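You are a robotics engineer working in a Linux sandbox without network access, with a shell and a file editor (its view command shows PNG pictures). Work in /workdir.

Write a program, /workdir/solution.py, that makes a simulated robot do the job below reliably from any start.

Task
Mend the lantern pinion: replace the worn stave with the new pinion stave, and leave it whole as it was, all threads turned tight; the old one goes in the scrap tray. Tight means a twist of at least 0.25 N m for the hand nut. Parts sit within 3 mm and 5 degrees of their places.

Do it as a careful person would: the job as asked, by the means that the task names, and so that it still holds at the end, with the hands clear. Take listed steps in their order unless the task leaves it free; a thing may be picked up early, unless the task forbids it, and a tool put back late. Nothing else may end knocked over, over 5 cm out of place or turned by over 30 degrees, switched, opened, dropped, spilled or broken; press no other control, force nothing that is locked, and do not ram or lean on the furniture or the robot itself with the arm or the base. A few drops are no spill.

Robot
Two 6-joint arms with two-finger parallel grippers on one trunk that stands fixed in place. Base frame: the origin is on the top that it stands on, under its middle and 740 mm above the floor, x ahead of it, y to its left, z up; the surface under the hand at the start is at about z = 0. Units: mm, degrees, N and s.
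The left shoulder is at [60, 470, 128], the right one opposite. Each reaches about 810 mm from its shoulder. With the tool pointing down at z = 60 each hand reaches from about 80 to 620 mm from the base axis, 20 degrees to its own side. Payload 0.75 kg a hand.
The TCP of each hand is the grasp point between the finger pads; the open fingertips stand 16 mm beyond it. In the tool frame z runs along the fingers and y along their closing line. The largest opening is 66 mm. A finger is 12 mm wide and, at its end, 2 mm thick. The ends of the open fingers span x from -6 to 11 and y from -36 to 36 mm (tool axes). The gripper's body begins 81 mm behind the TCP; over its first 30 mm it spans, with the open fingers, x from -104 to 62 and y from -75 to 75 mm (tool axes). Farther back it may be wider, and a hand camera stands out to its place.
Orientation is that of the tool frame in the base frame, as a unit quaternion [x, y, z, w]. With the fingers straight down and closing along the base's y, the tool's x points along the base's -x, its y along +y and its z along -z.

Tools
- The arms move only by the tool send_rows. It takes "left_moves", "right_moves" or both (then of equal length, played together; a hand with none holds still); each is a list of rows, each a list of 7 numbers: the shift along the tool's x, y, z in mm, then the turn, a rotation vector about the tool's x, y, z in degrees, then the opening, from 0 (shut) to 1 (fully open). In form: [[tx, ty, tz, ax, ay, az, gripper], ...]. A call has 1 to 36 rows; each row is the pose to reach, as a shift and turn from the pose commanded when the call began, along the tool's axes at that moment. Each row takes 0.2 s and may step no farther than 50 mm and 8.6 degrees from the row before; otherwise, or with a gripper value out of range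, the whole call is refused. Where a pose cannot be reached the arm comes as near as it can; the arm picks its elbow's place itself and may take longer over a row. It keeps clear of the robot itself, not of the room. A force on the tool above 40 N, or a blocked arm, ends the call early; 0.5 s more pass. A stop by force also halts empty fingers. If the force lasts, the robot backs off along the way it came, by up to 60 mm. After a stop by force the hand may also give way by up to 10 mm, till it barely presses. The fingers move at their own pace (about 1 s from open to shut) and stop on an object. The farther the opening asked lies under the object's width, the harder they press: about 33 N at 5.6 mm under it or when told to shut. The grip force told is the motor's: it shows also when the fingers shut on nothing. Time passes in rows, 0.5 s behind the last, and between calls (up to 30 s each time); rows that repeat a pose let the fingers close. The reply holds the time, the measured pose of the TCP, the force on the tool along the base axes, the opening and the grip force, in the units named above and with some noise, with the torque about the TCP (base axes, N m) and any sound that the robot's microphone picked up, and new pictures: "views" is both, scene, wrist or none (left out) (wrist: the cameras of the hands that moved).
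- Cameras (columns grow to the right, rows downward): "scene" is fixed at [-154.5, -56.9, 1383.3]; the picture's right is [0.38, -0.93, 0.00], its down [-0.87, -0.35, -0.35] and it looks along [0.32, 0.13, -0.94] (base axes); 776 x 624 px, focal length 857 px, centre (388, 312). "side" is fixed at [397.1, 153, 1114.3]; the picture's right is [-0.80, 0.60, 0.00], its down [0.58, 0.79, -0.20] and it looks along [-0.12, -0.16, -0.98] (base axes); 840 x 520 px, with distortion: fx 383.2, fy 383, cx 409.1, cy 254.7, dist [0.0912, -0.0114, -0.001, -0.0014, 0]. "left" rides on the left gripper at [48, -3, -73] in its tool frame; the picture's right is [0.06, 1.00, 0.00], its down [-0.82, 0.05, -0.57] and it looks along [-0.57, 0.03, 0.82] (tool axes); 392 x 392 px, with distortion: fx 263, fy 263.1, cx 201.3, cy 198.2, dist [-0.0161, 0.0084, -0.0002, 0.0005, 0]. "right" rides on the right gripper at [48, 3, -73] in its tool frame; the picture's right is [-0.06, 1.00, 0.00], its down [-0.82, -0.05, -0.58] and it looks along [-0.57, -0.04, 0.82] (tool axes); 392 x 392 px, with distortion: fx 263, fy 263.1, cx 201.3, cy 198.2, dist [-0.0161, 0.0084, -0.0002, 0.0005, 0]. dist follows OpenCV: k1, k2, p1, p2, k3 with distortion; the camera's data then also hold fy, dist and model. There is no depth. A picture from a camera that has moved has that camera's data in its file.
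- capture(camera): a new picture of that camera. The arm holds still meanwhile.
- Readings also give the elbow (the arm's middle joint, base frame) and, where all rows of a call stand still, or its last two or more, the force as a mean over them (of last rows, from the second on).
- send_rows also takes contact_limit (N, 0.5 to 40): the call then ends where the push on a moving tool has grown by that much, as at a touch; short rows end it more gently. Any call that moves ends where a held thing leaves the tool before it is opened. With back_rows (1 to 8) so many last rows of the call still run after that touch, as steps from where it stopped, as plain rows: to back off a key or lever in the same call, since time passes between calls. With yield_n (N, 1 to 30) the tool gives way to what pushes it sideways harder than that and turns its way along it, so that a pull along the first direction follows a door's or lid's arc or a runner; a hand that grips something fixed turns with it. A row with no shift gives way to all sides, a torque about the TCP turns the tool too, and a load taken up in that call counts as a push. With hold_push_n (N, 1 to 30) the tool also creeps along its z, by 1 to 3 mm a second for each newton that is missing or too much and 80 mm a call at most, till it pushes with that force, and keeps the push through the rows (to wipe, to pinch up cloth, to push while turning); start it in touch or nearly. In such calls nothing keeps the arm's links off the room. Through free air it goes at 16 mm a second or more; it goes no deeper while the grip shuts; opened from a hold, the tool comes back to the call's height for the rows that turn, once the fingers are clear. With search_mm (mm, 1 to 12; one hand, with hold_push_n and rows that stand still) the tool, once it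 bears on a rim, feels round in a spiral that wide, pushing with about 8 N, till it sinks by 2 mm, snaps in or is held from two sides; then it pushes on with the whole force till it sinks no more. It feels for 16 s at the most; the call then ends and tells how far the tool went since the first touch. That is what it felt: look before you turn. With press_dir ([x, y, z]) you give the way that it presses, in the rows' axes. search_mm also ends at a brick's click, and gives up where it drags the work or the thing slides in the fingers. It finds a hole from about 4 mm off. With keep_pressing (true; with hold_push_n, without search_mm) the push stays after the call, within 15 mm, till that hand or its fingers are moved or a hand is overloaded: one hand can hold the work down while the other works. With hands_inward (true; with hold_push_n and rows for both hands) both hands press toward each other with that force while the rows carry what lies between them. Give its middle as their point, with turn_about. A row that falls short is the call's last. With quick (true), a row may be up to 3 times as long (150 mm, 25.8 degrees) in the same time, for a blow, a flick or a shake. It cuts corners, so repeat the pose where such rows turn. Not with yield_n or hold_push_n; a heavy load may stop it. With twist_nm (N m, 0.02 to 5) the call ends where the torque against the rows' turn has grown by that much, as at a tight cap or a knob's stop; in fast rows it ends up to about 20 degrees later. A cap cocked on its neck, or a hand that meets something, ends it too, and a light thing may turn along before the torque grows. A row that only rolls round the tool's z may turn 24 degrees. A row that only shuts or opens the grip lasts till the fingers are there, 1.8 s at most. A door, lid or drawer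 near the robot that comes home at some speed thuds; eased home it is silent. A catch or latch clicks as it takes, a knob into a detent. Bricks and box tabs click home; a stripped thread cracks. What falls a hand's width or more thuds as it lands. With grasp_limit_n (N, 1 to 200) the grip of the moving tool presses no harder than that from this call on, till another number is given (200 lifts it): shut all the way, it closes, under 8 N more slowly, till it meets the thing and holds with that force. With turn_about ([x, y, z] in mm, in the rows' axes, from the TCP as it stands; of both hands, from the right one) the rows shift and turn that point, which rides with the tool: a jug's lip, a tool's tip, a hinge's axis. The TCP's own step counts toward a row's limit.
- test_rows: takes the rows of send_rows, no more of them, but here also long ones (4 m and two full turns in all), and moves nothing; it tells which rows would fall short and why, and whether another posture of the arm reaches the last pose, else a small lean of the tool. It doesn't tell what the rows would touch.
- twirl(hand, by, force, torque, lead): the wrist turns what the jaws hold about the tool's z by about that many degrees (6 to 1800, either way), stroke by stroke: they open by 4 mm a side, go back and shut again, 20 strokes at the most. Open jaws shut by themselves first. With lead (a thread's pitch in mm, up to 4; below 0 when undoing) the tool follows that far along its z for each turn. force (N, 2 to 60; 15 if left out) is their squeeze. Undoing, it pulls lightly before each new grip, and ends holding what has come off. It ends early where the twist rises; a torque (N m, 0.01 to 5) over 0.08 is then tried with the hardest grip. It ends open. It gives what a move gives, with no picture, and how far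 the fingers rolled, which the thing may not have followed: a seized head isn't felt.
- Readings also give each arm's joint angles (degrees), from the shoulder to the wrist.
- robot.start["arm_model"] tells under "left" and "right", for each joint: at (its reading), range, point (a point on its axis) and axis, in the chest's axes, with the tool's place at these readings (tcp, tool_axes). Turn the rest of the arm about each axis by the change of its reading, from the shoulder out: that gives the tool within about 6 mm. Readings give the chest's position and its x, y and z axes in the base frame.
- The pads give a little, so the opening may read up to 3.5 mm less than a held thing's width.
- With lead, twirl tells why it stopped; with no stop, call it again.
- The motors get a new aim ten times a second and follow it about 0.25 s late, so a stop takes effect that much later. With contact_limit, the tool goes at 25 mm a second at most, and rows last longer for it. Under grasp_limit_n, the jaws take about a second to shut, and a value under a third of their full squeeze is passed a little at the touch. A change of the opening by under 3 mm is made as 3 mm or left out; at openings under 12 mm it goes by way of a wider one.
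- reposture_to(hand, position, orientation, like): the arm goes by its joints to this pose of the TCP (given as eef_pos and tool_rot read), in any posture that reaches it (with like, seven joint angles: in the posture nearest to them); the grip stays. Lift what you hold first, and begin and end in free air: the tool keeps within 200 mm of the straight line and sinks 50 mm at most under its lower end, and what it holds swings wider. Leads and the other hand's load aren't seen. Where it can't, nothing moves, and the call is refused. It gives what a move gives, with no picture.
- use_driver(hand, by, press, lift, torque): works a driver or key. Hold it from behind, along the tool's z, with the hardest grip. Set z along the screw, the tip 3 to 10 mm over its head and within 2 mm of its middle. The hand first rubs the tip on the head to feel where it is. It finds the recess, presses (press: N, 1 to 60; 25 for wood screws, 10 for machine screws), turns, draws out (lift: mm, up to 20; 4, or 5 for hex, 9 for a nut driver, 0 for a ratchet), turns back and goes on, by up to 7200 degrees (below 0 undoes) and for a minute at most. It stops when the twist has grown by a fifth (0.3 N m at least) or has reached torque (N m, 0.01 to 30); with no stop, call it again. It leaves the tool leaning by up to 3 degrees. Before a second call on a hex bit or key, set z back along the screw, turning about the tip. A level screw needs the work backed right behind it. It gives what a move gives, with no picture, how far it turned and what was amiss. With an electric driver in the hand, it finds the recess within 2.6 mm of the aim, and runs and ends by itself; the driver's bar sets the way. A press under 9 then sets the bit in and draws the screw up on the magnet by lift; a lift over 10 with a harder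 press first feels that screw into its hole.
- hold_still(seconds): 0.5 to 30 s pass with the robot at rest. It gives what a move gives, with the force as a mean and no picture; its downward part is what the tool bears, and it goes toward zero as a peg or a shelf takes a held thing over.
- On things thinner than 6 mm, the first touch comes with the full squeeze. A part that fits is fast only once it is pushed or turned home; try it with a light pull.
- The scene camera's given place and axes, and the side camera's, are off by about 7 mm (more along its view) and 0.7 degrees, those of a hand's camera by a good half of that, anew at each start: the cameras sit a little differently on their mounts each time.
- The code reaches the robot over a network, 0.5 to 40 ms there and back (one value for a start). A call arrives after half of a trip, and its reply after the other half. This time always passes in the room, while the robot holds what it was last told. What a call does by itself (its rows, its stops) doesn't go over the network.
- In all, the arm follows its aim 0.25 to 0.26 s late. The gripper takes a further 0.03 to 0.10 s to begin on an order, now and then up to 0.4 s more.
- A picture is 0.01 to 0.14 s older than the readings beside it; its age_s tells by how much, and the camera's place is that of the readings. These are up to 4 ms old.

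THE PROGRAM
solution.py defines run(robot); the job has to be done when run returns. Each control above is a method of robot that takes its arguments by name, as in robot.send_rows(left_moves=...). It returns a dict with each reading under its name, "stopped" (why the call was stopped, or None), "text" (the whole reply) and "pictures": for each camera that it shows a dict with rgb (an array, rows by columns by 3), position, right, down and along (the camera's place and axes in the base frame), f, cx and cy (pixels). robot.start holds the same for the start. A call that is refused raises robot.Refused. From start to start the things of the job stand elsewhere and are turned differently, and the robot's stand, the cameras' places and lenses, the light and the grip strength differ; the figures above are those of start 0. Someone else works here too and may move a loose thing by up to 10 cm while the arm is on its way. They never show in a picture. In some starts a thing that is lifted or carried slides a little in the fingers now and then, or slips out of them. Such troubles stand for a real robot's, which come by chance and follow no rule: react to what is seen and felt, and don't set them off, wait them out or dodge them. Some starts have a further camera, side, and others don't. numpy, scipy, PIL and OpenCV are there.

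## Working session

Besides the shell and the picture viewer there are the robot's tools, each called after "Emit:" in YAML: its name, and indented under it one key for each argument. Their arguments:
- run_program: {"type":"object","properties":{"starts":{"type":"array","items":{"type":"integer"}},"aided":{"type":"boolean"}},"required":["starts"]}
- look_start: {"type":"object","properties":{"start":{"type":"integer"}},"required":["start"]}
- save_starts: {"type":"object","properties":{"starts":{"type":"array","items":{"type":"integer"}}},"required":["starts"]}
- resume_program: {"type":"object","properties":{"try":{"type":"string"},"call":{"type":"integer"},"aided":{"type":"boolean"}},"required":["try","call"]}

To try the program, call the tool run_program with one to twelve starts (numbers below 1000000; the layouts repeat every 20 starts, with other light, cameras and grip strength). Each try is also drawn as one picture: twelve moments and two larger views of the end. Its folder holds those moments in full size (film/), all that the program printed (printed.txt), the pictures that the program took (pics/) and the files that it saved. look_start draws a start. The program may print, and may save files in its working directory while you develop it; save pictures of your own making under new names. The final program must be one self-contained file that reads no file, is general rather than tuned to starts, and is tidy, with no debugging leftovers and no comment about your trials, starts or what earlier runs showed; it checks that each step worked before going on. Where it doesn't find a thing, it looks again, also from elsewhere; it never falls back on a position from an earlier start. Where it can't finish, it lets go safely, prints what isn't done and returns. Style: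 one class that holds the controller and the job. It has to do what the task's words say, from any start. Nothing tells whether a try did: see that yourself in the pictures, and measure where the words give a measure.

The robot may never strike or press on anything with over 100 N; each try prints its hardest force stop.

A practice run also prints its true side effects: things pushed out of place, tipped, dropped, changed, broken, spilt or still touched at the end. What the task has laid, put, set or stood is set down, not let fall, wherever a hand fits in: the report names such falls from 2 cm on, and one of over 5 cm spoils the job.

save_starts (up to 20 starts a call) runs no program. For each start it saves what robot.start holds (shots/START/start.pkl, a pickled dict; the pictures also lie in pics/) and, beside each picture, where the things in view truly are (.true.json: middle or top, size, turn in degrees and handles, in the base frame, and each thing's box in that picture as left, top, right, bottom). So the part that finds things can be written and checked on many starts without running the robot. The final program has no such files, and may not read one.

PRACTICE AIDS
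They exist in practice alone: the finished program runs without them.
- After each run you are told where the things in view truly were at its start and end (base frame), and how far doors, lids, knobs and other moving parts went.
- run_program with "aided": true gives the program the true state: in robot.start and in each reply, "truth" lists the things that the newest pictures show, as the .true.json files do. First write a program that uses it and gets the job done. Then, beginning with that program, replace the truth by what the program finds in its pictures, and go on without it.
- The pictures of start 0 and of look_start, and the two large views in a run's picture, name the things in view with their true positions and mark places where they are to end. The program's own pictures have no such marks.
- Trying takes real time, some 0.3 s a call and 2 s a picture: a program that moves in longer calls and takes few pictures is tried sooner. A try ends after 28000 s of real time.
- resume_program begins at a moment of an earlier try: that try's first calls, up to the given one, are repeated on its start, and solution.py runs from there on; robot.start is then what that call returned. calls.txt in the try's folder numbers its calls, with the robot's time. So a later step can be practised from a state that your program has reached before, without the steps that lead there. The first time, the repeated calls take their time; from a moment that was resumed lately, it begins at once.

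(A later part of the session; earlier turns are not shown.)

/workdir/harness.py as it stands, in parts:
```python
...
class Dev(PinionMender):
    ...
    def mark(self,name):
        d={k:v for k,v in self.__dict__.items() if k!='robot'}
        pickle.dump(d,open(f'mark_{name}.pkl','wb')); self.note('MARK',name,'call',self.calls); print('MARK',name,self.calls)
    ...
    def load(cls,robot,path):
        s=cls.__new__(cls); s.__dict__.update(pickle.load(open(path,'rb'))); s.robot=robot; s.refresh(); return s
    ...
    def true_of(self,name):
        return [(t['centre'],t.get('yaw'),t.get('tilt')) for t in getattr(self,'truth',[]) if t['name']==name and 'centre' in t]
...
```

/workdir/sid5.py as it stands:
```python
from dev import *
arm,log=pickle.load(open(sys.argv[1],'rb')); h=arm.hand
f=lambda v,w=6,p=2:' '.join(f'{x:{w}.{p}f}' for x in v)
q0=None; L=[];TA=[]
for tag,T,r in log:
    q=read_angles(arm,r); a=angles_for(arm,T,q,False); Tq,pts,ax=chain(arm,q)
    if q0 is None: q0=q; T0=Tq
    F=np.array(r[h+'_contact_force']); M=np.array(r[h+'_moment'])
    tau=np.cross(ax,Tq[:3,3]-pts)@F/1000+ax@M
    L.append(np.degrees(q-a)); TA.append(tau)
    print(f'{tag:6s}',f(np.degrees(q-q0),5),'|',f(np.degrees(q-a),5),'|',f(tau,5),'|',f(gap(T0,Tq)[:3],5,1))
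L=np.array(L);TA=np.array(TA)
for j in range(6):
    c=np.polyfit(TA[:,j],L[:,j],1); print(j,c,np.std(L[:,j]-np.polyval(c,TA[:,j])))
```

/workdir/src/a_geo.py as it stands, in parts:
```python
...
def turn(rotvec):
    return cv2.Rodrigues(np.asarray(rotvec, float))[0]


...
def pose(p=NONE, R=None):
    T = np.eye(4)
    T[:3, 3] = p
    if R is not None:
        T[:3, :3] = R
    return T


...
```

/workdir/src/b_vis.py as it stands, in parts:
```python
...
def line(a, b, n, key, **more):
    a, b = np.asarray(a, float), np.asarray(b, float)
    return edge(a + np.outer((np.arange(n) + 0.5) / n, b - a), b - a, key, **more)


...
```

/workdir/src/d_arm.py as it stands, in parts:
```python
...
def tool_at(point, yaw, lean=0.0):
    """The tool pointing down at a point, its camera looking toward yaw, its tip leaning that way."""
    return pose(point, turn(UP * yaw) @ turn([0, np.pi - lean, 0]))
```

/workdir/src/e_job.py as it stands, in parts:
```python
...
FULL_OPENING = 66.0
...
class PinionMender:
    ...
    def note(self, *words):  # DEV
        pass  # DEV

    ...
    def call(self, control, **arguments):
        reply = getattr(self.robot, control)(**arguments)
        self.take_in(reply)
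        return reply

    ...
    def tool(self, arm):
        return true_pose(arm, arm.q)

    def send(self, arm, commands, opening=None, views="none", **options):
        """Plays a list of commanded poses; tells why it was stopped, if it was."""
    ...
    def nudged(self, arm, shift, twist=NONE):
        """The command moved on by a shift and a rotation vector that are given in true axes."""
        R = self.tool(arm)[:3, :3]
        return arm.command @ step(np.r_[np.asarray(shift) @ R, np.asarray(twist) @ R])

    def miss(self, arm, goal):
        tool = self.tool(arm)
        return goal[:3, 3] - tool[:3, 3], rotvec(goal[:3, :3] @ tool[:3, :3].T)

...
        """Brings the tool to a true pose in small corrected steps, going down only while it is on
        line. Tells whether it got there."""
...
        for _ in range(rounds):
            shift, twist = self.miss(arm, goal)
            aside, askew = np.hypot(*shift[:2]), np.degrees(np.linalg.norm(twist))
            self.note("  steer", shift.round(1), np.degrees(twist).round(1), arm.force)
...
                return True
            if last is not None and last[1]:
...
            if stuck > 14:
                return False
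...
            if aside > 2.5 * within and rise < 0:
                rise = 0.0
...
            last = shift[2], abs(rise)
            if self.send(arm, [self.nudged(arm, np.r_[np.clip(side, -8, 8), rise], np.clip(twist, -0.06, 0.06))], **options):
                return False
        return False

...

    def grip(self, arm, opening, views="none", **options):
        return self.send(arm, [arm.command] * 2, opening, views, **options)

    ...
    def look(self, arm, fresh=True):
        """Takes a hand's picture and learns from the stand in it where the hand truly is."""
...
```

```bash
cd /workdir; python sid5.py runs/010_start0/log.pkl
```

```text
pre     0.00  0.00  0.00  0.00  0.00  0.00 | -0.37  1.93 -0.37  0.32  0.29 -0.34 | -0.67 -0.76 -4.23 -0.24 -3.70  0.00 |   0.0   0.0   0.0
tan     0.02 -0.01  0.00 -0.02  0.01  0.01 | -0.39  1.91 -0.36  0.31  0.30 -0.37 | -0.52 -0.30 -4.02 -0.16 -3.80 -0.06 |   0.1   0.1  -0.1
tan     0.07 -0.04  0.02 -0.03 -0.01  0.08 | -0.37  1.89 -0.34  0.29  0.28 -0.33 | -0.26 -1.28 -5.23 -0.07 -4.31 -0.08 |   0.1   0.5  -0.2
tan     0.13 -0.05  0.01 -0.09  0.01  0.16 | -0.34  1.87 -0.35  0.23  0.30 -0.29 | -0.55 -0.51 -4.63 -0.16 -4.19 -0.03 |   0.2   0.8  -0.4
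tan     0.19 -0.09  0.04 -0.08  0.01  0.19 | -0.32  1.84 -0.32  0.24  0.29 -0.30 | -0.30 -0.46 -4.40 -0.03 -3.99 -0.03 |   0.3   1.3  -0.5
tan     0.19 -0.11  0.04 -0.08  0.02  0.19 | -0.35  1.82 -0.32  0.25  0.31 -0.33 | -0.29 -0.55 -4.27 -0.08 -3.81 -0.08 |   0.4   1.4  -0.7
tan     0.28 -0.14  0.07 -0.08 -0.00  0.28 | -0.30  1.78 -0.29  0.24  0.28 -0.27 | -0.32 -0.53 -4.18 -0.08 -3.79 -0.04 |   0.4   2.1  -0.9
tan     0.35 -0.15  0.06 -0.08  0.00  0.32 | -0.26  1.77 -0.29  0.24  0.29 -0.27 | -0.30 -0.27 -3.95 -0.08 -3.72 -0.07 |   0.4   2.7  -1.0
tan     0.38 -0.17  0.11 -0.13 -0.01  0.38 | -0.27  1.75 -0.25  0.20  0.27 -0.25 |  0.01 -0.08 -3.69  0.11 -3.60 -0.02 |   0.5   2.8  -0.9
tan     0.38 -0.18  0.09 -0.13 -0.00  0.38 | -0.31  1.73 -0.26  0.20  0.28 -0.28 | -0.21 -0.54 -3.61 -0.06 -3.23 -0.04 |   0.5   2.8  -1.1
tan     0.38 -0.20  0.10 -0.13  0.01  0.38 | -0.34  1.72 -0.25  0.20  0.29 -0.31 | -0.08 -0.16 -3.63  0.03 -3.48 -0.05 |   0.6   2.9  -1.2
tan     0.46 -0.21  0.09 -0.13  0.01  0.47 | -0.29  1.71 -0.25  0.19  0.29 -0.26 | -0.53 -1.58 -5.87 -0.12 -4.69 -0.03 |   0.6   3.5  -1.3
tan     0.53 -0.26  0.15 -0.13  0.00  0.51 | -0.26  1.65 -0.20  0.19  0.28 -0.26 | -0.10 -1.39 -5.61  0.02 -4.55 -0.04 |   0.8   4.1  -1.4
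tan     0.54 -0.29  0.18 -0.13 -0.00  0.51 | -0.29  1.62 -0.17  0.20  0.28 -0.29 | -0.65 -1.06 -5.22 -0.19 -4.37 -0.03 |   0.9   4.2  -1.5
tan     0.53 -0.32  0.20 -0.09 -0.03  0.51 | -0.33  1.59 -0.14  0.23  0.25 -0.33 | -0.82 -0.98 -4.85 -0.26 -4.07 -0.03 |   1.0   4.2  -1.7
tan     0.58 -0.33  0.20 -0.09 -0.02  0.58 | -0.32  1.57 -0.13  0.24  0.25 -0.29 | -0.44  1.19 -0.87 -0.12 -1.60 -0.03 |   1.0   4.7  -1.8
tan     0.64 -0.35  0.19 -0.09 -0.01  0.61 | -0.29  1.56 -0.14  0.24  0.26 -0.29 | -0.28  1.31 -0.14 -0.06 -1.00 -0.05 |   1.0   5.2  -2.0
tan     0.68 -0.36  0.18 -0.09 -0.01  0.68 | -0.29  1.54 -0.16  0.24  0.27 -0.26 | -0.29 -0.24 -2.67 -0.05 -2.42  0.02 |   1.1   5.5  -2.1
tan     0.74 -0.38  0.20 -0.09 -0.02  0.71 | -0.27  1.52 -0.13  0.24  0.25 -0.26 | -0.43  1.58  0.41 -0.11 -0.70 -0.04 |   1.1   6.0  -2.2
tan     0.78 -0.41  0.21 -0.11 -0.04  0.78 | -0.26  1.49 -0.12  0.22  0.23 -0.23 | -0.15 -0.37 -3.69 -0.05 -3.35 -0.08 |   1.1   6.3  -2.4
tan     0.82 -0.42  0.22 -0.09 -0.04  0.80 | -0.26  1.48 -0.10  0.24  0.23 -0.25 | -0.54 -2.04 -5.80 -0.16 -4.35 -0.02 |   1.2   6.7  -2.4
tan     0.87 -0.45  0.24 -0.11 -0.07  0.87 | -0.24  1.45 -0.08  0.22  0.20 -0.21 | -0.23  0.80 -1.25 -0.07 -1.72 -0.06 |   1.1   7.1  -2.6
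tan     0.87 -0.46  0.22 -0.11 -0.06  0.87 | -0.28  1.44 -0.09  0.22  0.20 -0.24 | -0.27  0.52 -1.33 -0.07 -1.63 -0.09 |   1.2   7.1  -2.7
tan     0.87 -0.50  0.24 -0.11 -0.07  0.88 | -0.31  1.40 -0.07  0.23  0.20 -0.28 | -0.44  0.65 -1.05 -0.15 -1.43 -0.07 |   1.3   7.1  -3.0
tan     0.91 -0.50  0.23 -0.10 -0.06  0.95 | -0.30  1.39 -0.07  0.23  0.20 -0.24 | -0.64 -0.38 -2.86 -0.20 -2.47 -0.02 |   1.3   7.5  -3.0
tand    0.99 -0.54  0.28 -0.12 -0.13  1.47 | -0.26  1.35 -0.03  0.21  0.14 -0.35 | -0.37 -1.43 -4.93 -0.09 -3.78 -0.05 |   1.2   8.1  -3.1
tand    1.05 -0.57  0.30 -0.15 -0.21  0.89 | -0.24  1.32 -0.00  0.19  0.05  0.23 | -0.61 -0.90 -4.21 -0.16 -3.41  0.03 |   1.1   8.5  -3.3
tand    1.07 -0.56  0.24 -0.05 -0.02  1.52 | -0.25  1.32 -0.05  0.28  0.24 -0.37 |  0.15  0.93 -0.73 -0.03 -1.15  0.00 |   1.6   9.0  -3.5
tand    1.06 -0.57  0.23  0.05 -0.09  0.81 | -0.29  1.32 -0.06  0.39  0.17  0.08 | -0.40  0.97 -0.91 -0.10 -1.35  0.00 |   1.3   9.3  -3.6
tand    1.12 -0.63  0.35 -0.00 -0.16  1.82 | -0.27  1.25  0.06  0.33  0.10 -0.14 | -0.43 -1.44 -4.66 -0.10 -3.51 -0.05 |   1.5   9.6  -3.5
tand    1.19 -0.61  0.32 -0.07 -0.16  1.19 | -0.23  1.27  0.03  0.27  0.09  0.39 |  0.11 -0.90 -4.15  0.14 -3.36  0.02 |   1.4  10.0  -3.5
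tand    1.18 -0.64  0.33 -0.05  0.03  1.62 | -0.28  1.23  0.05  0.29  0.28 -0.41 |  0.40  2.79  2.68  0.15  0.76 -0.04 |   2.1   9.9  -3.7
tand    1.25 -0.64  0.30 -0.11  0.02  1.09 | -0.25  1.24  0.02  0.23  0.27  0.22 | -0.55 -0.97 -4.19 -0.13 -3.32  0.02 |   2.0  10.3  -3.8
tand    1.24 -0.65  0.30 -0.12 -0.08  1.54 | -0.29  1.22  0.03  0.22  0.17 -0.56 | -0.17 -1.95 -5.56  0.00 -4.11 -0.04 |   1.7  10.2  -3.9
tand    1.28 -0.69  0.33 -0.05  0.12  1.28 | -0.29  1.18  0.06  0.28  0.37  0.34 |  0.06  0.43 -1.02 -0.03 -1.12  0.01 |   2.5  10.7  -4.1
tand    1.26 -0.68  0.30  0.09 -0.12  1.72 | -0.34  1.18  0.03  0.43  0.13 -0.45 |  0.49  1.88  0.87  0.23 -0.49 -0.03 |   1.6  11.1  -4.2
tand    1.27 -0.71  0.31  0.08 -0.09  1.06 | -0.37  1.15  0.05  0.42  0.15  0.05 | -0.05  2.23  0.96 -0.01 -0.63  0.02 |   1.8  11.2  -4.4
tand    1.30 -0.69  0.31  0.06  0.00  2.02 | -0.38  1.17  0.05  0.40  0.24 -0.23 | -0.24  2.28  2.05 -0.09  0.42  0.01 |   2.1  11.3  -4.2
tand    1.35 -0.71  0.32 -0.02 -0.08  1.37 | -0.37  1.15  0.07  0.32  0.16  0.29 | -0.39 -0.55 -2.68 -0.10 -2.08 -0.01 |   1.8  11.4  -4.3
tand    1.35 -0.72  0.30 -0.01 -0.02  1.92 | -0.39  1.14  0.05  0.32  0.22 -0.40 | -0.44  2.01  1.71 -0.14  0.27 -0.03 |   2.0  11.5  -4.5
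tand    1.51 -0.71  0.52 -0.09 -0.43  1.37 | -0.27  1.14  0.28  0.25 -0.19  0.22 |  0.19 -1.59 -5.35  0.17 -4.12 -0.01 |   1.2  12.6  -3.3
tand    1.49 -0.73  0.53 -0.03 -0.43  2.08 | -0.33  1.12  0.30  0.31 -0.19 -0.30 | -0.09  1.61  0.54 -0.02 -0.68 -0.03 |   1.3  12.7  -3.4
tand    1.50 -0.77  0.56 -0.04 -0.37  1.54 | -0.36  1.07  0.33  0.31 -0.13  0.32 | -0.14  1.93  1.66 -0.05  0.27  0.02 |   1.6  12.7  -3.6
tand    1.53 -0.80  0.55 -0.06 -0.17  2.00 | -0.36  1.04  0.33  0.28  0.07 -0.46 |  0.31  2.47  2.00  0.11  0.26 -0.02 |   2.4  12.9  -3.9
tand    1.55 -0.80  0.43 -0.08 -0.01  1.39 | -0.38  1.04  0.21  0.27  0.22  0.10 | -0.66  3.43  4.37 -0.26  2.04  0.01 |   2.6  13.0  -4.5
tand    1.63 -0.84  0.30 -0.10  0.05  1.92 | -0.33  0.99  0.08  0.24  0.28 -0.61 | -0.32  3.12  3.75 -0.14  1.61 -0.03 |   2.6  13.6  -5.6
tand    1.69 -0.84  0.20 -0.06  0.14  1.69 | -0.30  0.99 -0.01  0.28  0.36  0.33 | -0.11  3.23  4.70 -0.01  2.50  0.06 |   2.6  14.2  -6.1
tand    1.71 -0.82  0.15 -0.11  0.19  2.13 | -0.32  1.01 -0.05  0.24  0.41 -0.47 | -0.39  3.14  4.02 -0.15  1.87 -0.01 |   2.6  14.2  -6.2
tand    1.79 -0.87  0.13 -0.08  0.23  1.62 | -0.27  0.95 -0.07  0.27  0.45  0.18 | -0.35  3.42  4.57 -0.09  2.25  0.05 |   2.8  15.1  -6.7
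tand-   1.80 -0.86  0.06 -0.07  0.26  2.51 | -0.23  0.97 -0.14  0.27  0.48 -0.09 | -0.55  1.58  1.01 -0.13  0.05 -0.00 |   2.8  15.1  -6.9
tand-   1.82 -0.87  0.04 -0.13  0.28  1.80 | -0.17  0.97 -0.17  0.22  0.50  0.44 |  0.20  1.66  1.33  0.15  0.30  0.03 |   2.8  15.1  -7.1
tand-   1.81 -0.87  0.03 -0.07  0.27  2.01 | -0.15  0.96 -0.18  0.27  0.49 -0.52 |  0.09  0.53 -0.07  0.08 -0.38 -0.03 |   2.7  15.2  -7.2
tand-   1.79 -0.85 -0.03 -0.08  0.24  1.51 | -0.13  0.99 -0.25  0.27  0.47  0.22 | -0.66  0.60 -0.06 -0.24 -0.41  0.04 |   2.4  15.1  -7.3
tand-   1.80 -0.86 -0.04 -0.09  0.20  2.23 | -0.09  0.98 -0.27  0.25  0.43 -0.23 |  0.41 -1.73 -4.11  0.20 -2.84 -0.02 |   2.3  15.1  -7.5
tand-   1.80 -0.89  0.01 -0.12  0.10  1.29 | -0.05  0.95 -0.22  0.22  0.33  0.06 |  0.16 -1.67 -4.07  0.06 -2.82  0.05 |   2.1  15.0  -7.5
tand-   1.78 -0.93  0.10 -0.14 -0.02  1.99 | -0.03  0.92 -0.13  0.20  0.21 -0.40 |  0.38 -1.71 -5.14  0.22 -3.85 -0.06 |   2.0  14.8  -7.3
tand-   1.76 -0.92  0.49 -0.10 -0.28  1.49 | -0.02  0.93  0.25  0.24 -0.05  0.34 |  0.67 -2.26 -5.62  0.31 -3.97  0.02 |   2.0  14.7  -5.3
tand-   1.73 -0.93  0.49 -0.09 -0.28  2.07 | -0.02  0.92  0.24  0.25 -0.04 -0.25 |  0.11  1.30  0.26  0.10 -0.62 -0.03 |   2.1  14.5  -5.4
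tand-   1.68 -0.94  0.48 -0.09 -0.11  1.07 | -0.04  0.92  0.23  0.25  0.13 -0.01 |  0.12  2.81  2.98  0.06  1.02  0.02 |   2.6  14.0  -5.5
tand-   1.64 -0.95  0.46 -0.08 -0.10  1.72 | -0.03  0.91  0.20  0.25  0.14 -0.53 |  0.10  1.03  0.05  0.02 -0.69 -0.07 |   2.6  13.7  -5.7
tand-   1.61 -0.94  0.43 -0.13 -0.04  1.32 | -0.03  0.92  0.16  0.21  0.20  0.31 |  0.14  1.44  0.49  0.08 -0.52  0.03 |   2.7  13.3  -5.8
tand-   1.58 -0.98  0.28 -0.10  0.02  2.02 | -0.03  0.88  0.02  0.24  0.27 -0.16 |  0.32  3.29  4.72  0.13  2.48 -0.02 |   2.6  13.2  -6.9
tand-   1.54 -0.99  0.27 -0.11  0.02  1.01 | -0.03  0.88 -0.00  0.23  0.27  0.07 |  0.21 -0.67 -2.60  0.05 -2.07  0.02 |   2.6  12.8  -7.0
tand-   1.50 -1.01  0.29 -0.10  0.01  1.60 | -0.03  0.86  0.01  0.24  0.26 -0.51 |  0.50 -0.22 -2.09  0.19 -1.83 -0.04 |   2.6  12.5  -7.1
tand-   1.48 -1.00  0.28 -0.09 -0.00  1.16 | -0.02  0.88  0.00  0.24  0.25  0.29 | -0.09 -0.15 -2.10 -0.04 -1.93  0.04 |   2.5  12.3  -7.0
tand-   1.48 -1.03  0.31 -0.12 -0.08  1.92 |  0.02  0.85  0.03  0.22  0.18 -0.12 |  0.41 -1.57 -4.03  0.15 -2.83 -0.05 |   2.4  12.3  -7.1
tand-   1.44 -1.00  0.28 -0.11 -0.11  0.85 |  0.01  0.88 -0.00  0.22  0.15  0.05 |  0.28 -1.57 -4.69  0.16 -3.48  0.04 |   2.2  12.0  -7.0
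tand-   1.39 -1.04  0.35 -0.14 -0.23  1.49 | -0.00  0.84  0.06  0.19  0.03 -0.48 |  0.33 -2.04 -4.99  0.15 -3.48 -0.03 |   1.9  11.4  -7.0
tand-   1.33 -1.04  0.37 -0.09 -0.29  0.98 | -0.02  0.84  0.08  0.24 -0.03  0.25 |  0.05 -2.03 -5.11  0.02 -3.63  0.06 |   1.8  11.1  -6.9
tand-   1.26 -1.07  0.29 -0.10  0.11  1.71 | -0.07  0.82 -0.01  0.23  0.37 -0.19 |  0.97  1.93  2.03  0.39  0.94 -0.04 |   3.0  10.4  -7.6
tand-   1.25 -1.07  0.28 -0.11  0.11  0.76 | -0.04  0.81 -0.03  0.22  0.38  0.10 |  0.31  1.24  1.09  0.12  0.45  0.05 |   3.0  10.3  -7.7
tand-   1.19 -1.05  0.22 -0.10  0.14  1.40 | -0.06  0.84 -0.09  0.23  0.41 -0.43 |  0.14  0.17 -0.48  0.06 -0.45 -0.07 |   2.9   9.8  -7.8
tand-   1.19 -1.08  0.26 -0.12  0.07  0.91 | -0.03  0.81 -0.04  0.21  0.34  0.32 |  0.27 -1.37 -3.78  0.12 -2.68  0.02 |   2.8   9.8  -7.8
down    1.20 -1.10  0.39 -0.13 -0.20  1.02 | -0.02  0.82 -0.05  0.20  0.17 -0.17 |  0.11 -2.21 -5.24  0.09 -3.62 -0.04 |   2.2   9.8  -7.3
down    1.17 -1.13  0.48 -0.10 -0.34  1.01 | -0.04  0.81 -0.11  0.23  0.15 -0.18 |  0.50 -2.49 -5.21  0.21 -3.42 -0.01 |   2.0   9.7  -7.1
down    1.16 -1.13  0.50 -0.11 -0.34  1.00 | -0.05  0.84 -0.23  0.23  0.27 -0.19 |  0.41 -2.02 -4.64  0.18 -3.16  0.01 |   2.0   9.6  -7.0
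down    1.16 -1.16  0.54 -0.11 -0.37  1.00 | -0.06  0.84 -0.33  0.22  0.35 -0.19 |  0.12 -1.35 -3.47  0.09 -2.42 -0.01 |   2.1   9.5  -7.0
down    1.15 -1.13  0.72 -0.11 -0.59  1.00 | -0.06  0.88 -0.28  0.22  0.24 -0.19 |  0.11 -2.13 -4.75  0.05 -3.17 -0.02 |   1.7   9.5  -5.9
down    1.16 -1.14  0.74 -0.11 -0.59  1.00 | -0.06  0.91 -0.40  0.23  0.35 -0.19 |  0.06 -2.05 -4.58  0.06 -3.05  0.02 |   1.8   9.6  -5.8
down    1.15 -1.14  0.79 -0.11 -0.70  0.99 | -0.07  0.93 -0.49  0.22  0.36 -0.20 | -0.01 -2.58 -5.19 -0.01 -3.37 -0.02 |   1.5   9.5  -5.6
down    1.14 -1.16  1.12 -0.11 -0.92  0.99 | -0.08  0.93 -0.30  0.22  0.25 -0.20 | -0.09 -1.99 -5.21 -0.00 -3.71 -0.05 |   1.6   9.4  -4.1
down    1.15 -1.18  1.18 -0.11 -0.95  0.99 | -0.07  0.93 -0.37  0.22  0.33 -0.20 | -0.25 -2.64 -5.13 -0.08 -3.25 -0.03 |   1.7   9.4  -3.9
down    1.15 -1.19  1.56 -0.13 -1.16  0.99 | -0.07  0.95 -0.12  0.20  0.23 -0.20 |  0.06 -2.30 -5.52  0.02 -3.80 -0.05 |   2.0   9.4  -2.0
down    1.14 -1.22  1.63 -0.13 -1.29  0.99 | -0.07  0.94 -0.19  0.20  0.22 -0.20 |  0.10 -1.44 -4.30  0.06 -3.12 -0.04 |   1.8   9.3  -1.9
down    1.14 -1.22  1.63 -0.13 -1.29  0.99 | -0.07  0.96 -0.32  0.20  0.33 -0.20 |  0.12 -1.11 -3.60  0.06 -2.64 -0.03 |   1.8   9.3  -1.9
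down    1.13 -1.24  1.73 -0.10 -1.49  0.98 | -0.09  0.97 -0.35  0.24  0.24 -0.21 | -0.05 -2.51 -5.32 -0.01 -3.47 -0.07 |   1.4   9.3  -1.5
down    1.14 -1.23  2.04 -0.11 -1.63  0.98 | -0.08  1.00 -0.18  0.22  0.20 -0.20 | -0.13 -2.12 -5.41 -0.03 -3.77  0.02 |   1.7   9.3   0.1
down    1.14 -1.25  2.08 -0.11 -1.66  0.99 | -0.07  0.99 -0.26  0.22  0.28 -0.20 |  0.19 -2.24 -5.26  0.07 -3.54 -0.03 |   1.7   9.4   0.1
down    1.13 -1.25  2.10 -0.11 -1.66  0.98 | -0.08  1.02 -0.38  0.22  0.39 -0.21 | -0.19 -1.81 -4.83 -0.06 -3.43 -0.04 |   1.8   9.3   0.2
down    1.14 -1.29  2.16 -0.13 -1.76  0.99 | -0.07  0.99 -0.45  0.20  0.41 -0.20 | -0.06 -1.80 -4.56 -0.02 -3.16 -0.01 |   1.7   9.3   0.2
down    1.08 -1.26  2.28 -0.09 -1.95  0.96 | -0.14  1.05 -0.46  0.24  0.32 -0.23 | -0.08 -2.43 -5.26 -0.02 -3.44 -0.01 |   1.2   8.9   1.1
down    1.11 -1.30  2.71 -0.12 -2.20  0.97 | -0.10  1.03 -0.16  0.21  0.19 -0.22 | -0.35 -2.24 -5.75 -0.12 -4.00  0.01 |   1.6   9.1   3.0
down    1.12 -1.32  2.79 -0.14 -2.33  0.97 | -0.10  1.03 -0.20  0.19  0.16 -0.22 |  0.30 -2.16 -5.43  0.13 -3.77 -0.01 |   1.4   9.1   3.3
down    1.12 -1.31  2.80 -0.14 -2.34  0.97 | -0.10  1.06 -0.33  0.19  0.26 -0.22 |  0.43 -2.19 -5.13  0.17 -3.44 -0.03 |   1.4   9.1   3.3
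down    1.11 -1.36  2.88 -0.14 -2.41  0.97 | -0.11  1.03 -0.37  0.19  0.31 -0.22 |  0.09 -1.72 -4.27  0.04 -2.88 -0.01 |   1.4   9.0   3.4
down    1.11 -1.33  3.04 -0.14 -2.57  0.97 | -0.10  1.07 -0.34  0.19  0.25 -0.22 |  0.41 -2.71 -5.56  0.17 -3.54 -0.01 |   1.2   9.0   4.4
down    1.11 -1.37  3.10 -0.14 -2.59  0.97 | -0.11  1.05 -0.41  0.19  0.34 -0.22 | -0.04 -1.83 -5.03 -0.02 -3.53  0.02 |   1.4   9.0   4.4
downd   1.09 -1.40  3.17 -0.10 -2.77  1.29 | -0.12  1.05 -0.46  0.23  0.26 -0.50 |  0.25 -1.75 -5.11  0.13 -3.67 -0.05 |   1.0   9.0   4.5
downd   1.09 -1.41  3.21 -0.09 -2.77  0.96 | -0.12  1.05 -0.55  0.25  0.38  0.37 | -0.15 -1.26 -3.00 -0.10 -2.26  0.04 |   1.1   9.0   4.6
downd   1.08 -1.42  3.22 -0.04 -2.76  1.19 | -0.14  1.06 -0.66  0.29  0.49 -0.60 |  0.38  0.48 -0.08  0.07 -0.58 -0.01 |   1.2   9.1   4.6
downd   1.06 -1.41  3.19  0.02 -2.73  0.80 | -0.16  1.08 -0.82  0.35  0.63  0.21 |  0.06  0.87  0.35 -0.05 -0.38  0.03 |   1.2   9.1   4.5
downd   1.06 -1.41  3.19  0.02 -2.73  1.51 | -0.16  1.10 -0.95  0.35  0.74 -0.28 |  0.19 -0.83 -2.21 -0.01 -1.59 -0.03 |   1.2   9.1   4.5
downd   1.07 -1.42  3.99 -0.04 -3.51  0.57 | -0.14  1.11 -0.27  0.29  0.07 -0.02 |  0.11 -2.20 -5.41  0.03 -3.64  0.02 |   0.7   9.0   8.6
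downd   1.04 -1.43  4.25  0.00 -3.60  1.56 | -0.17  1.12 -0.13  0.34  0.08 -0.23 |  0.39  0.15 -2.12  0.18 -2.07 -0.02 |   1.2   8.9   9.9
downd   1.05 -1.42  4.25 -0.01 -3.60  0.68 | -0.16  1.14 -0.25  0.33  0.19  0.10 |  0.15 -1.15 -3.56  0.06 -2.60  0.04 |   1.2   8.9   9.9
downd   1.04 -1.45  4.29  0.00 -3.64  1.45 | -0.18  1.13 -0.33  0.33  0.26 -0.34 |  0.42 -1.12 -3.78  0.13 -2.78 -0.02 |   1.2   8.8   9.9
downd   1.05 -1.49  4.41 -0.03 -3.78  0.46 | -0.16  1.11 -0.34  0.30  0.22 -0.13 | -0.27 -1.88 -5.16 -0.10 -3.58  0.05 |   1.0   8.9  10.2
downd   1.04 -1.49  4.41 -0.03 -3.78  1.27 | -0.17  1.12 -0.46  0.30  0.33 -0.52 | -0.20 -0.99 -3.64 -0.05 -2.76 -0.03 |   1.1   8.8  10.2
downd   1.03 -1.49  4.78 -0.01 -4.02  0.67 | -0.19  1.14 -0.21  0.32  0.19  0.08 | -0.42 -1.69 -5.32 -0.13 -3.82  0.02 |   1.3   8.7  12.1
downd   1.03 -1.50  4.79 -0.01 -4.02  1.49 | -0.18  1.14 -0.32  0.32  0.30 -0.30 |  0.51 -0.91 -2.99  0.23 -2.18 -0.01 |   1.3   8.7  12.1
downd   1.02 -1.51  4.79 -0.01 -4.01  0.72 | -0.20  1.15 -0.44  0.33  0.42  0.13 | -0.25 -1.26 -3.18 -0.08 -2.19  0.03 |   1.4   8.6  12.0
downd   1.03 -1.52  4.83 -0.02 -4.11  1.54 | -0.18  1.15 -0.52  0.32  0.42 -0.25 |  0.01 -2.52 -5.39  0.03 -3.41 -0.04 |   1.2   8.7  12.1
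downd   1.04 -1.54  4.88 -0.03 -4.25  0.78 | -0.18  1.15 -0.59  0.30  0.38  0.19 | -0.13 -1.87 -5.28 -0.01 -3.67  0.03 |   0.9   8.8  12.2
downd   1.05 -1.59  5.53 -0.01 -4.62  1.55 | -0.16  1.11 -0.06  0.32  0.12 -0.24 | -0.44 -1.87 -5.80 -0.17 -4.12 -0.02 |   1.5   8.9  15.2
downd   1.06 -1.59  5.54 -0.01 -4.61  0.68 | -0.16  1.12 -0.17  0.33  0.23  0.10 |  0.03 -0.08 -2.12  0.04 -1.96  0.06 |   1.6   8.9  15.1
downd   1.05 -1.59  5.54  0.01 -4.61  1.56 | -0.17  1.13 -0.29  0.34  0.33 -0.23 | -0.45 -1.28 -3.65 -0.17 -2.53 -0.05 |   1.6   8.9  15.1
downd   1.05 -1.61  5.56  0.00 -4.60  0.74 | -0.17  1.13 -0.39  0.33  0.45  0.15 | -0.13 -0.94 -3.56 -0.02 -2.65  0.01 |   1.7   8.9  15.1
downd   1.06 -1.63  5.65 -0.02 -4.79  1.61 | -0.16  1.12 -0.41  0.31  0.36 -0.18 | -0.07 -2.40 -5.41  0.03 -3.45 -0.01 |   1.3   8.9  15.4
downd   1.05 -1.63  5.69 -0.03 -4.89  0.78 | -0.17  1.13 -0.49  0.31  0.36  0.19 | -0.34 -1.90 -5.12 -0.10 -3.46  0.05 |   1.1   8.8  15.6
downd   1.05 -1.64  6.01 -0.04 -5.29  1.60 | -0.16  1.14 -0.28  0.29  0.07 -0.19 | -0.34 -1.85 -5.18 -0.13 -3.53 -0.02 |   0.7   8.8  17.3
downd   1.06 -1.66  6.11 -0.03 -5.44  0.85 | -0.16  1.13 -0.30  0.30  0.03  0.26 |  0.31 -2.02 -5.21  0.16 -3.48  0.03 |   0.5   8.9  17.6
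upd     1.06 -1.68  5.95  0.00 -4.92  1.61 | -0.15  1.08 -0.23  0.33  0.34 -0.18 |  0.30  2.33  2.94  0.06  1.29 -0.04 |   1.8   9.0  16.5
upd     1.07 -1.69  5.93  0.01 -4.91  0.85 | -0.15  1.05 -0.01  0.34  0.14  0.26 |  0.00  2.20  2.63  0.02  1.00  0.03 |   1.8   9.1  16.4
upd     1.06 -1.71  5.77  0.02 -4.71  1.61 | -0.16  1.00  0.06  0.35  0.13 -0.18 | -0.05  3.33  4.10 -0.01  1.71 -0.02 |   2.1   9.0  15.4
upd     1.06 -1.71  5.71 -0.01 -4.48  0.85 | -0.15  0.98  0.24  0.32  0.15  0.26 |  0.37  4.01  4.55  0.14  1.75  0.04 |   2.7   8.9  15.1
upd     1.06 -1.73  5.38 -0.02 -4.12  1.61 | -0.15  0.93  0.15  0.32  0.31 -0.18 |  0.24  3.63  4.74  0.08  2.14 -0.05 |   3.0   8.9  13.2
upd     1.04 -1.73  5.16  0.02 -3.98  0.84 | -0.18  0.90  0.17  0.35  0.23  0.25 | -0.11  1.34  0.95 -0.01  0.04  0.05 |   2.9   8.9  12.1
upd     1.06 -1.75  5.14 -0.04 -3.96  1.61 | -0.15  0.85  0.39  0.30  0.04 -0.18 |  0.11  2.85  3.61  0.05  1.47 -0.02 |   2.9   8.9  11.8
upd     1.06 -1.73  4.91 -0.03 -3.71  0.85 | -0.16  0.83  0.40  0.30  0.08  0.26 | -0.05  3.39  4.38 -0.03  1.93  0.02 |   3.1   8.8  10.7
upd     1.05 -1.74  4.68 -0.02 -3.46  1.61 | -0.16  0.79  0.42  0.31  0.11 -0.18 | -0.06  3.32  4.32  0.00  1.94 -0.03 |   3.3   8.8   9.4
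upd     1.04 -1.79  4.69  0.02 -3.49  0.84 | -0.17  0.71  0.68  0.35 -0.13  0.25 |  0.02  3.26  4.20  0.01  1.81  0.05 |   3.3   8.9   9.1
upd     1.08 -1.75  4.36 -0.04 -3.20  1.56 | -0.14  0.71  0.61  0.29 -0.06 -0.23 | -0.02  3.30  4.38  0.00  2.00 -0.03 |   3.3   9.0   7.7
upd     1.08 -1.74  3.92 -0.02 -2.98  0.70 | -0.13  0.68  0.41  0.32 -0.05  0.11 |  0.17  1.91  2.91  0.09  1.55 -0.01 |   2.8   9.1   5.5
upd     1.08 -1.76  3.90 -0.01 -2.97  1.52 | -0.13  0.62  0.65  0.32 -0.26 -0.27 | -0.32  3.29  4.40 -0.13  2.03 -0.02 |   2.9   9.1   5.2
upd     1.04 -1.76  3.78 -0.03 -2.88  0.68 | -0.18  0.59  0.78  0.31 -0.38  0.09 |  0.74  3.73  4.78  0.29  2.15  0.03 |   2.8   8.8   4.6
upd     1.08 -1.77  3.49 -0.01 -2.66  1.52 | -0.13  0.54  0.76  0.32 -0.38 -0.27 |  0.01  3.66  4.67 -0.01  2.11 -0.02 |   2.8   9.2   3.0
upd     1.05 -1.79  3.43 -0.02 -2.54  0.64 | -0.16  0.48  0.95  0.32 -0.48  0.05 | -0.76  3.52  4.63 -0.34  2.12  0.03 |   3.1   8.9   2.5
upd     1.06 -1.79  3.28 -0.04 -2.43  1.51 | -0.16  0.44  1.07  0.29 -0.60 -0.28 |  0.48  3.38  4.84  0.22  2.45 -0.02 |   3.1   8.9   1.8
upd     1.05 -1.81  2.88 -0.04 -2.08  0.64 | -0.16  0.37  0.93  0.30 -0.46  0.05 |  0.49  3.19  4.42  0.15  2.15  0.01 |   3.2   8.8  -0.5
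upd     1.06 -1.82  1.48 -0.01 -0.99  1.39 | -0.16  0.31 -0.20  0.32  0.40 -0.40 | -0.44  2.94  5.92 -0.26  3.80  0.05 |   3.4   9.0  -7.9
upd     1.06 -1.82  1.44  0.01 -0.96  0.58 | -0.16  0.27  0.03  0.35  0.21 -0.01 |  0.12  0.88  1.61 -0.03  1.29  0.04 |   3.4   9.1  -8.0
upd     1.08 -1.83  1.45 -0.06 -0.98  1.30 | -0.13  0.22  0.30  0.27 -0.03 -0.49 |  0.16 -0.31 -0.47 -0.02 -0.07 -0.04 |   3.4   9.1  -8.0
upd     1.05 -1.81  1.43  0.06 -0.96  0.91 | -0.17  0.18  0.57  0.40 -0.24  0.32 |  0.37  1.01  1.47  0.08  0.79  0.04 |   3.4   9.2  -8.0
upd     1.03 -1.78  1.11  0.06 -0.70  1.61 | -0.18  0.17  0.52  0.39 -0.20 -0.18 |  0.28  3.07  5.46  0.01  3.34  0.01 |   3.4   9.0  -9.4
upd     1.04 -1.79  1.06  0.06 -0.64  0.69 | -0.18  0.11  0.75  0.39 -0.37  0.11 |  0.51  2.62  4.41  0.13  2.54  0.06 |   3.5   9.1  -9.7
upd     1.03 -1.80  0.61  0.10 -0.30  1.39 | -0.18  0.05  0.57  0.42 -0.26 -0.40 |  0.13  3.21  5.61 -0.05  3.42 -0.04 |   3.6   9.2 -12.1
upd     1.03 -1.83  0.35 -0.11  0.02  0.88 | -0.19 -0.04  0.60  0.22 -0.17  0.29 | -0.05  2.95  5.49 -0.06  3.42  0.03 |   4.1   8.4 -13.7
upd     0.98 -1.75 -0.17  0.11  0.50  1.49 | -0.23 -0.02  0.37  0.43  0.08 -0.30 |  0.05  1.38  2.50 -0.09  1.90 -0.01 |   4.4   8.8 -15.7
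upd     0.99 -1.75 -0.19  0.11  0.50  0.63 | -0.23 -0.07  0.64  0.44 -0.15  0.04 | -0.03  2.73  5.33 -0.07  3.63  0.03 |   4.3   8.8 -15.8
upd     1.00 -1.77 -0.60  0.22  0.90  1.39 | -0.21 -0.15  0.52  0.55  0.01 -0.40 |  0.23  3.21  6.20  0.00  4.03 -0.00 |   4.8   9.4 -18.1
upd     1.02 -1.75 -0.87 -0.07  0.95  0.73 | -0.20 -0.19  0.55  0.26 -0.17  0.14 | -0.33  3.09  5.83 -0.08  3.77 -0.01 |   4.3   8.5 -19.3
upd     1.00 -1.71 -1.05  0.05  1.22  1.45 | -0.22 -0.22  0.66  0.38 -0.14 -0.34 |  0.02  2.74  5.50 -0.07  3.67 -0.00 |   4.7   8.7 -19.9
upd     1.02 -1.73 -1.27  0.16  1.54  0.58 | -0.20 -0.30  0.75  0.49 -0.06 -0.01 |  0.71  2.94  5.99  0.18  4.01  0.05 |   5.4   9.3 -21.2
upd     1.02 -1.76 -1.30 -0.11  1.53  1.44 | -0.20 -0.40  1.03  0.22 -0.31 -0.35 | -0.05  3.11  5.76 -0.01  3.82 -0.06 |   5.3   8.3 -21.6
upd     1.03 -1.73 -1.90 -0.01  2.10  0.69 | -0.18 -0.44  0.72  0.33  0.03  0.10 | -0.19  2.95  6.32 -0.17  4.38  0.04 |   5.9   8.9 -24.5
upd     0.98 -1.72 -2.28  0.17  2.30  1.38 | -0.24 -0.49  0.65  0.50 -0.01 -0.41 |  0.37  3.05  6.56  0.06  4.60 -0.03 |   5.7   9.0 -26.3
upd     1.05 -1.68 -2.62 -0.04  2.48  0.57 | -0.17 -0.52  0.62  0.29 -0.07 -0.01 | -0.12  3.12  6.65  0.03  4.67  0.05 |   5.5   8.9 -27.6
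upd     1.00 -1.67 -2.65  0.11  2.48  1.51 | -0.22 -0.58  0.90  0.44 -0.32 -0.28 |  0.09  2.54  5.54  0.04  4.00 -0.06 |   5.4   9.0 -27.7
upd     0.98 -1.66 -2.86  0.09  2.50  0.68 | -0.23 -0.65  1.03  0.42 -0.55  0.09 |  0.15  2.95  6.21 -0.06  4.35  0.07 |   5.0   8.8 -28.7
upd     1.03 -1.54 -3.50 -0.15  2.99  1.55 | -0.19 -0.61  0.71  0.18 -0.30 -0.24 | -0.46  2.90  6.59 -0.15  4.81 -0.09 |   5.1   8.4 -31.0
upd     0.97 -1.08 -4.41  0.17  3.71  0.56 | -0.25 -0.23  0.13  0.51  0.16 -0.02 |  0.50  3.15  6.54  0.13  4.67  0.06 |   4.7   8.9 -31.8
0 [ 0.15 -0.18] 0.08808126567633388
1 [-0.13  0.98] 0.46748063107119847
2 [0.07 0.07] 0.2598953196685348
3 [-0.01  0.28] 0.0719530394757223
4 [-0.04  0.12] 0.19887741464352712
5 [ 4.67 -0.09] 0.17523448616657847
```

```bash
cd /workdir; python - <<'E'
import re
p='src/e_job.py'; s=open(p).read()
a=s.index("    def steer("); b=s.index("    def grip(")
s=s[:a]+'''    def steer(self, arm, goal, within=0.8, height=2.5, stride=3.0, rounds=60, onto=False, **options):
        """Brings the tool to a true pose in small corrected steps, going down only while it is on
        line. Tells whether it got there."""
        stuck, last, tries = 0, None, 0
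        for _ in range(rounds):
            shift, twist = self.miss(arm, goal)
            aside, askew = np.hypot(*shift[:2]), np.degrees(np.linalg.norm(twist))
            self.note("  steer", shift.round(1), np.degrees(twist).round(1), arm.force)
            level = shift[2] > -height if onto else abs(shift[2]) < height
            tries += level
            ease = 1 + 0.06 * tries
            if level and (onto or aside < within * ease and askew < 1.2 * ease):
                return True
            if last is not None and last[1]:
                stuck = stuck + last[1] if abs(last[0] - shift[2]) < 0.25 else 0
            if stuck > 14:
                return False
            rise = 0.0 if level else np.sign(shift[2]) * np.clip(0.4 * abs(shift[2]), 0.8, stride)
            if aside > 2.5 * within and rise < 0:
                rise = 0.0
            side = np.where(np.abs(shift[:2]) > 0.4 * within, 0.7 * shift[:2], 0)
            twist = np.where(np.abs(twist) > np.radians(0.7), 0.5 * twist, 0)
            last = shift[2], abs(rise)
            if self.send(arm, [self.nudged(arm, np.r_[np.clip(side, -8, 8), rise], np.clip(twist, -0.06, 0.06))], **options):
                return False
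        return False

    def roll(self, arm, degrees, pace=22.0, views="none", **options):
        """Turns the tool about its own axis; tells why it was stopped, if it was."""
        n = int(np.ceil(abs(degrees) / pace))
        rows = [[0.0, 0.0, 0.0, 0.0, 0.0, float(degrees * min(k / n, 1)), arm.opening / FULL_OPENING] for k in range(1, n + 2)]
        arm.command = arm.command @ pose(NONE, turn(UP * np.radians(degrees)))
        return self.call("send_rows", **{arm.hand + "_moves": rows}, views=views, **options)["stopped"]

'''+s[b:]
open(p,'w').write(s)
E
cat > solution.py <<'E'
import sys; sys.path.insert(0,'/workdir')
from harness import *
def run(robot):
    s=Dev.load(robot,'/workdir/runs/009_start0/mark_nut0.pkl'); W=s.stand; P=s.parts
    arm,obs=s.arms['right'],s.arms['left']; C=W[:3,3]
    def yaw(): T=s.tool(arm); return np.arctan2(-T[1,0],-T[0,0])
    def st(tag): s.note(tag,'tool',s.tool(arm)[:3,3].round(1),'yaw',np.degrees(yaw()).round(1),'roll',np.degrees(arm.q[5]).round(1),'w',arm.width,arm.squeeze,'F',arm.force,'M',s.reply['right_moment'],s.true_of('hand nut'))
    st('begin'); z=198
    s.grip(arm,56)
    s.roll(arm,np.degrees(yaw())+90,views='wrist'); s.look(arm,False); st('back')
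    s.steer(arm,tool_at(C+UP*z,np.radians(-90))); st('steered')
    s.grip(arm,0); st('shut')
    for k in range(8): s.roll(arm,-2); st('slow')
    s.roll(arm,-284,views='wrist'); s.look(arm,False); st('stroke')
    for k in range(7):
        s.grip(arm,56,views='wrist'); s.look(arm,False); st('open')
        s.roll(arm,300,views='wrist'); s.look(arm,False); st('back')
        z=s.true_of('hand nut')[0][0][2]+13
        s.steer(arm,tool_at(C+UP*z,np.radians(-90))); st('steered')
        s.mark(f'str{k}')
        s.grip(arm,0); st('shut')
        s.roll(arm,-300,views='wrist'); s.look(arm,False); st('stroke'); s.look(obs)
E
```

```text
(no output)
```

Emit:
resume_program:
  try: "009_start0"
  call: 127
  aided: true

```text
start 0: the program ran to its end; ended at 225 s after 54 calls; force stops 0; side effects: pinion nut is still touched; picture: runs/011_start0/film.png
truly, at the start (base frame, mm): pinion stave middle [300.0, -245.0, 55.0], turned -90.0 degrees; pinion stave middle [290.0, -81.0, 104.0], turned -90.0 degrees; pinion stave middle [326.0, -60.0, 104.0], turned -90.0 degrees; pinion stave middle [326.0, -19.0, 104.0], turned -90.0 degrees; pinion stave middle [290.0, 1.0, 104.0], turned -90.0 degrees; pinion stave middle [255.0, -19.0, 104.0], turned -90.0 degrees; top disc middle [290.0, -40.0, 151.0], turned -90.0 degrees; thick washer middle [290.0, -40.0, 172.0], turned -90.0 degrees; hand nut middle [290.0, -40.0, 185.0], turned -90.0 degrees; thread cap middle [290.0, -40.0, 206.0], turned -90.0 degrees; worn stave middle [255.0, -60.0, 104.0], turned -90.0 degrees; scrap tray top [260.0, 230.0, 16.0], turned -90.0 degrees; pinion stand middle [290.0, -40.0, 109.0], turned -90.0 degrees; pinion repair board middle [345.0, -40.0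, 12.0], turned -90.0 degrees; scrap tray middle [260.0, 230.0, 28.0], turned -90.0 degrees
truly, at the end (base frame, mm): pinion stave middle [300.0, -245.0, 55.0], turned -90.0 degrees; pinion stave middle [290.0, -81.0, 104.0], turned -90.0 degrees; pinion stave middle [325.0, -61.0, 104.0], turned -90.0 degrees; pinion stave middle [325.0, -20.0, 104.0], turned -90.0 degrees; pinion stave middle [290.0, 1.0, 104.0], turned -90.0 degrees; pinion stave middle [254.0, -20.0, 104.0], turned -90.0 degrees; top disc middle [290.0, -40.0, 151.0], turned -90.0 degrees; thick washer middle [290.0, -40.0, 172.0], turned -90.0 degrees; hand nut middle [290.0, -40.0, 196.0], turned 149.0 degrees; thread cap middle [208.0, -202.0, 22.0], turned -91.0 degrees; worn stave middle [254.0, -61.0, 104.0], turned -90.0 degrees; scrap tray top [260.0, 230.0, 16.0], turned -90.0 degrees; pinion stand middle [290.0, -40.0, 109.0], turned -90.0 degrees; scrap tray middle [260.0, 230.0, 28.0], turned -90.0 degrees; pinion repair board middle [345.0, -40.0, 12.0], turned -90.0 degrees; pinion leaflet middle [643.0, 222.0, 133.0], turned -90.0 degrees
MARK str0 144
MARK str1 151
MARK str2 156
MARK str3 161
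MARK str4 166
MARK str5 173
MARK str6 178
```

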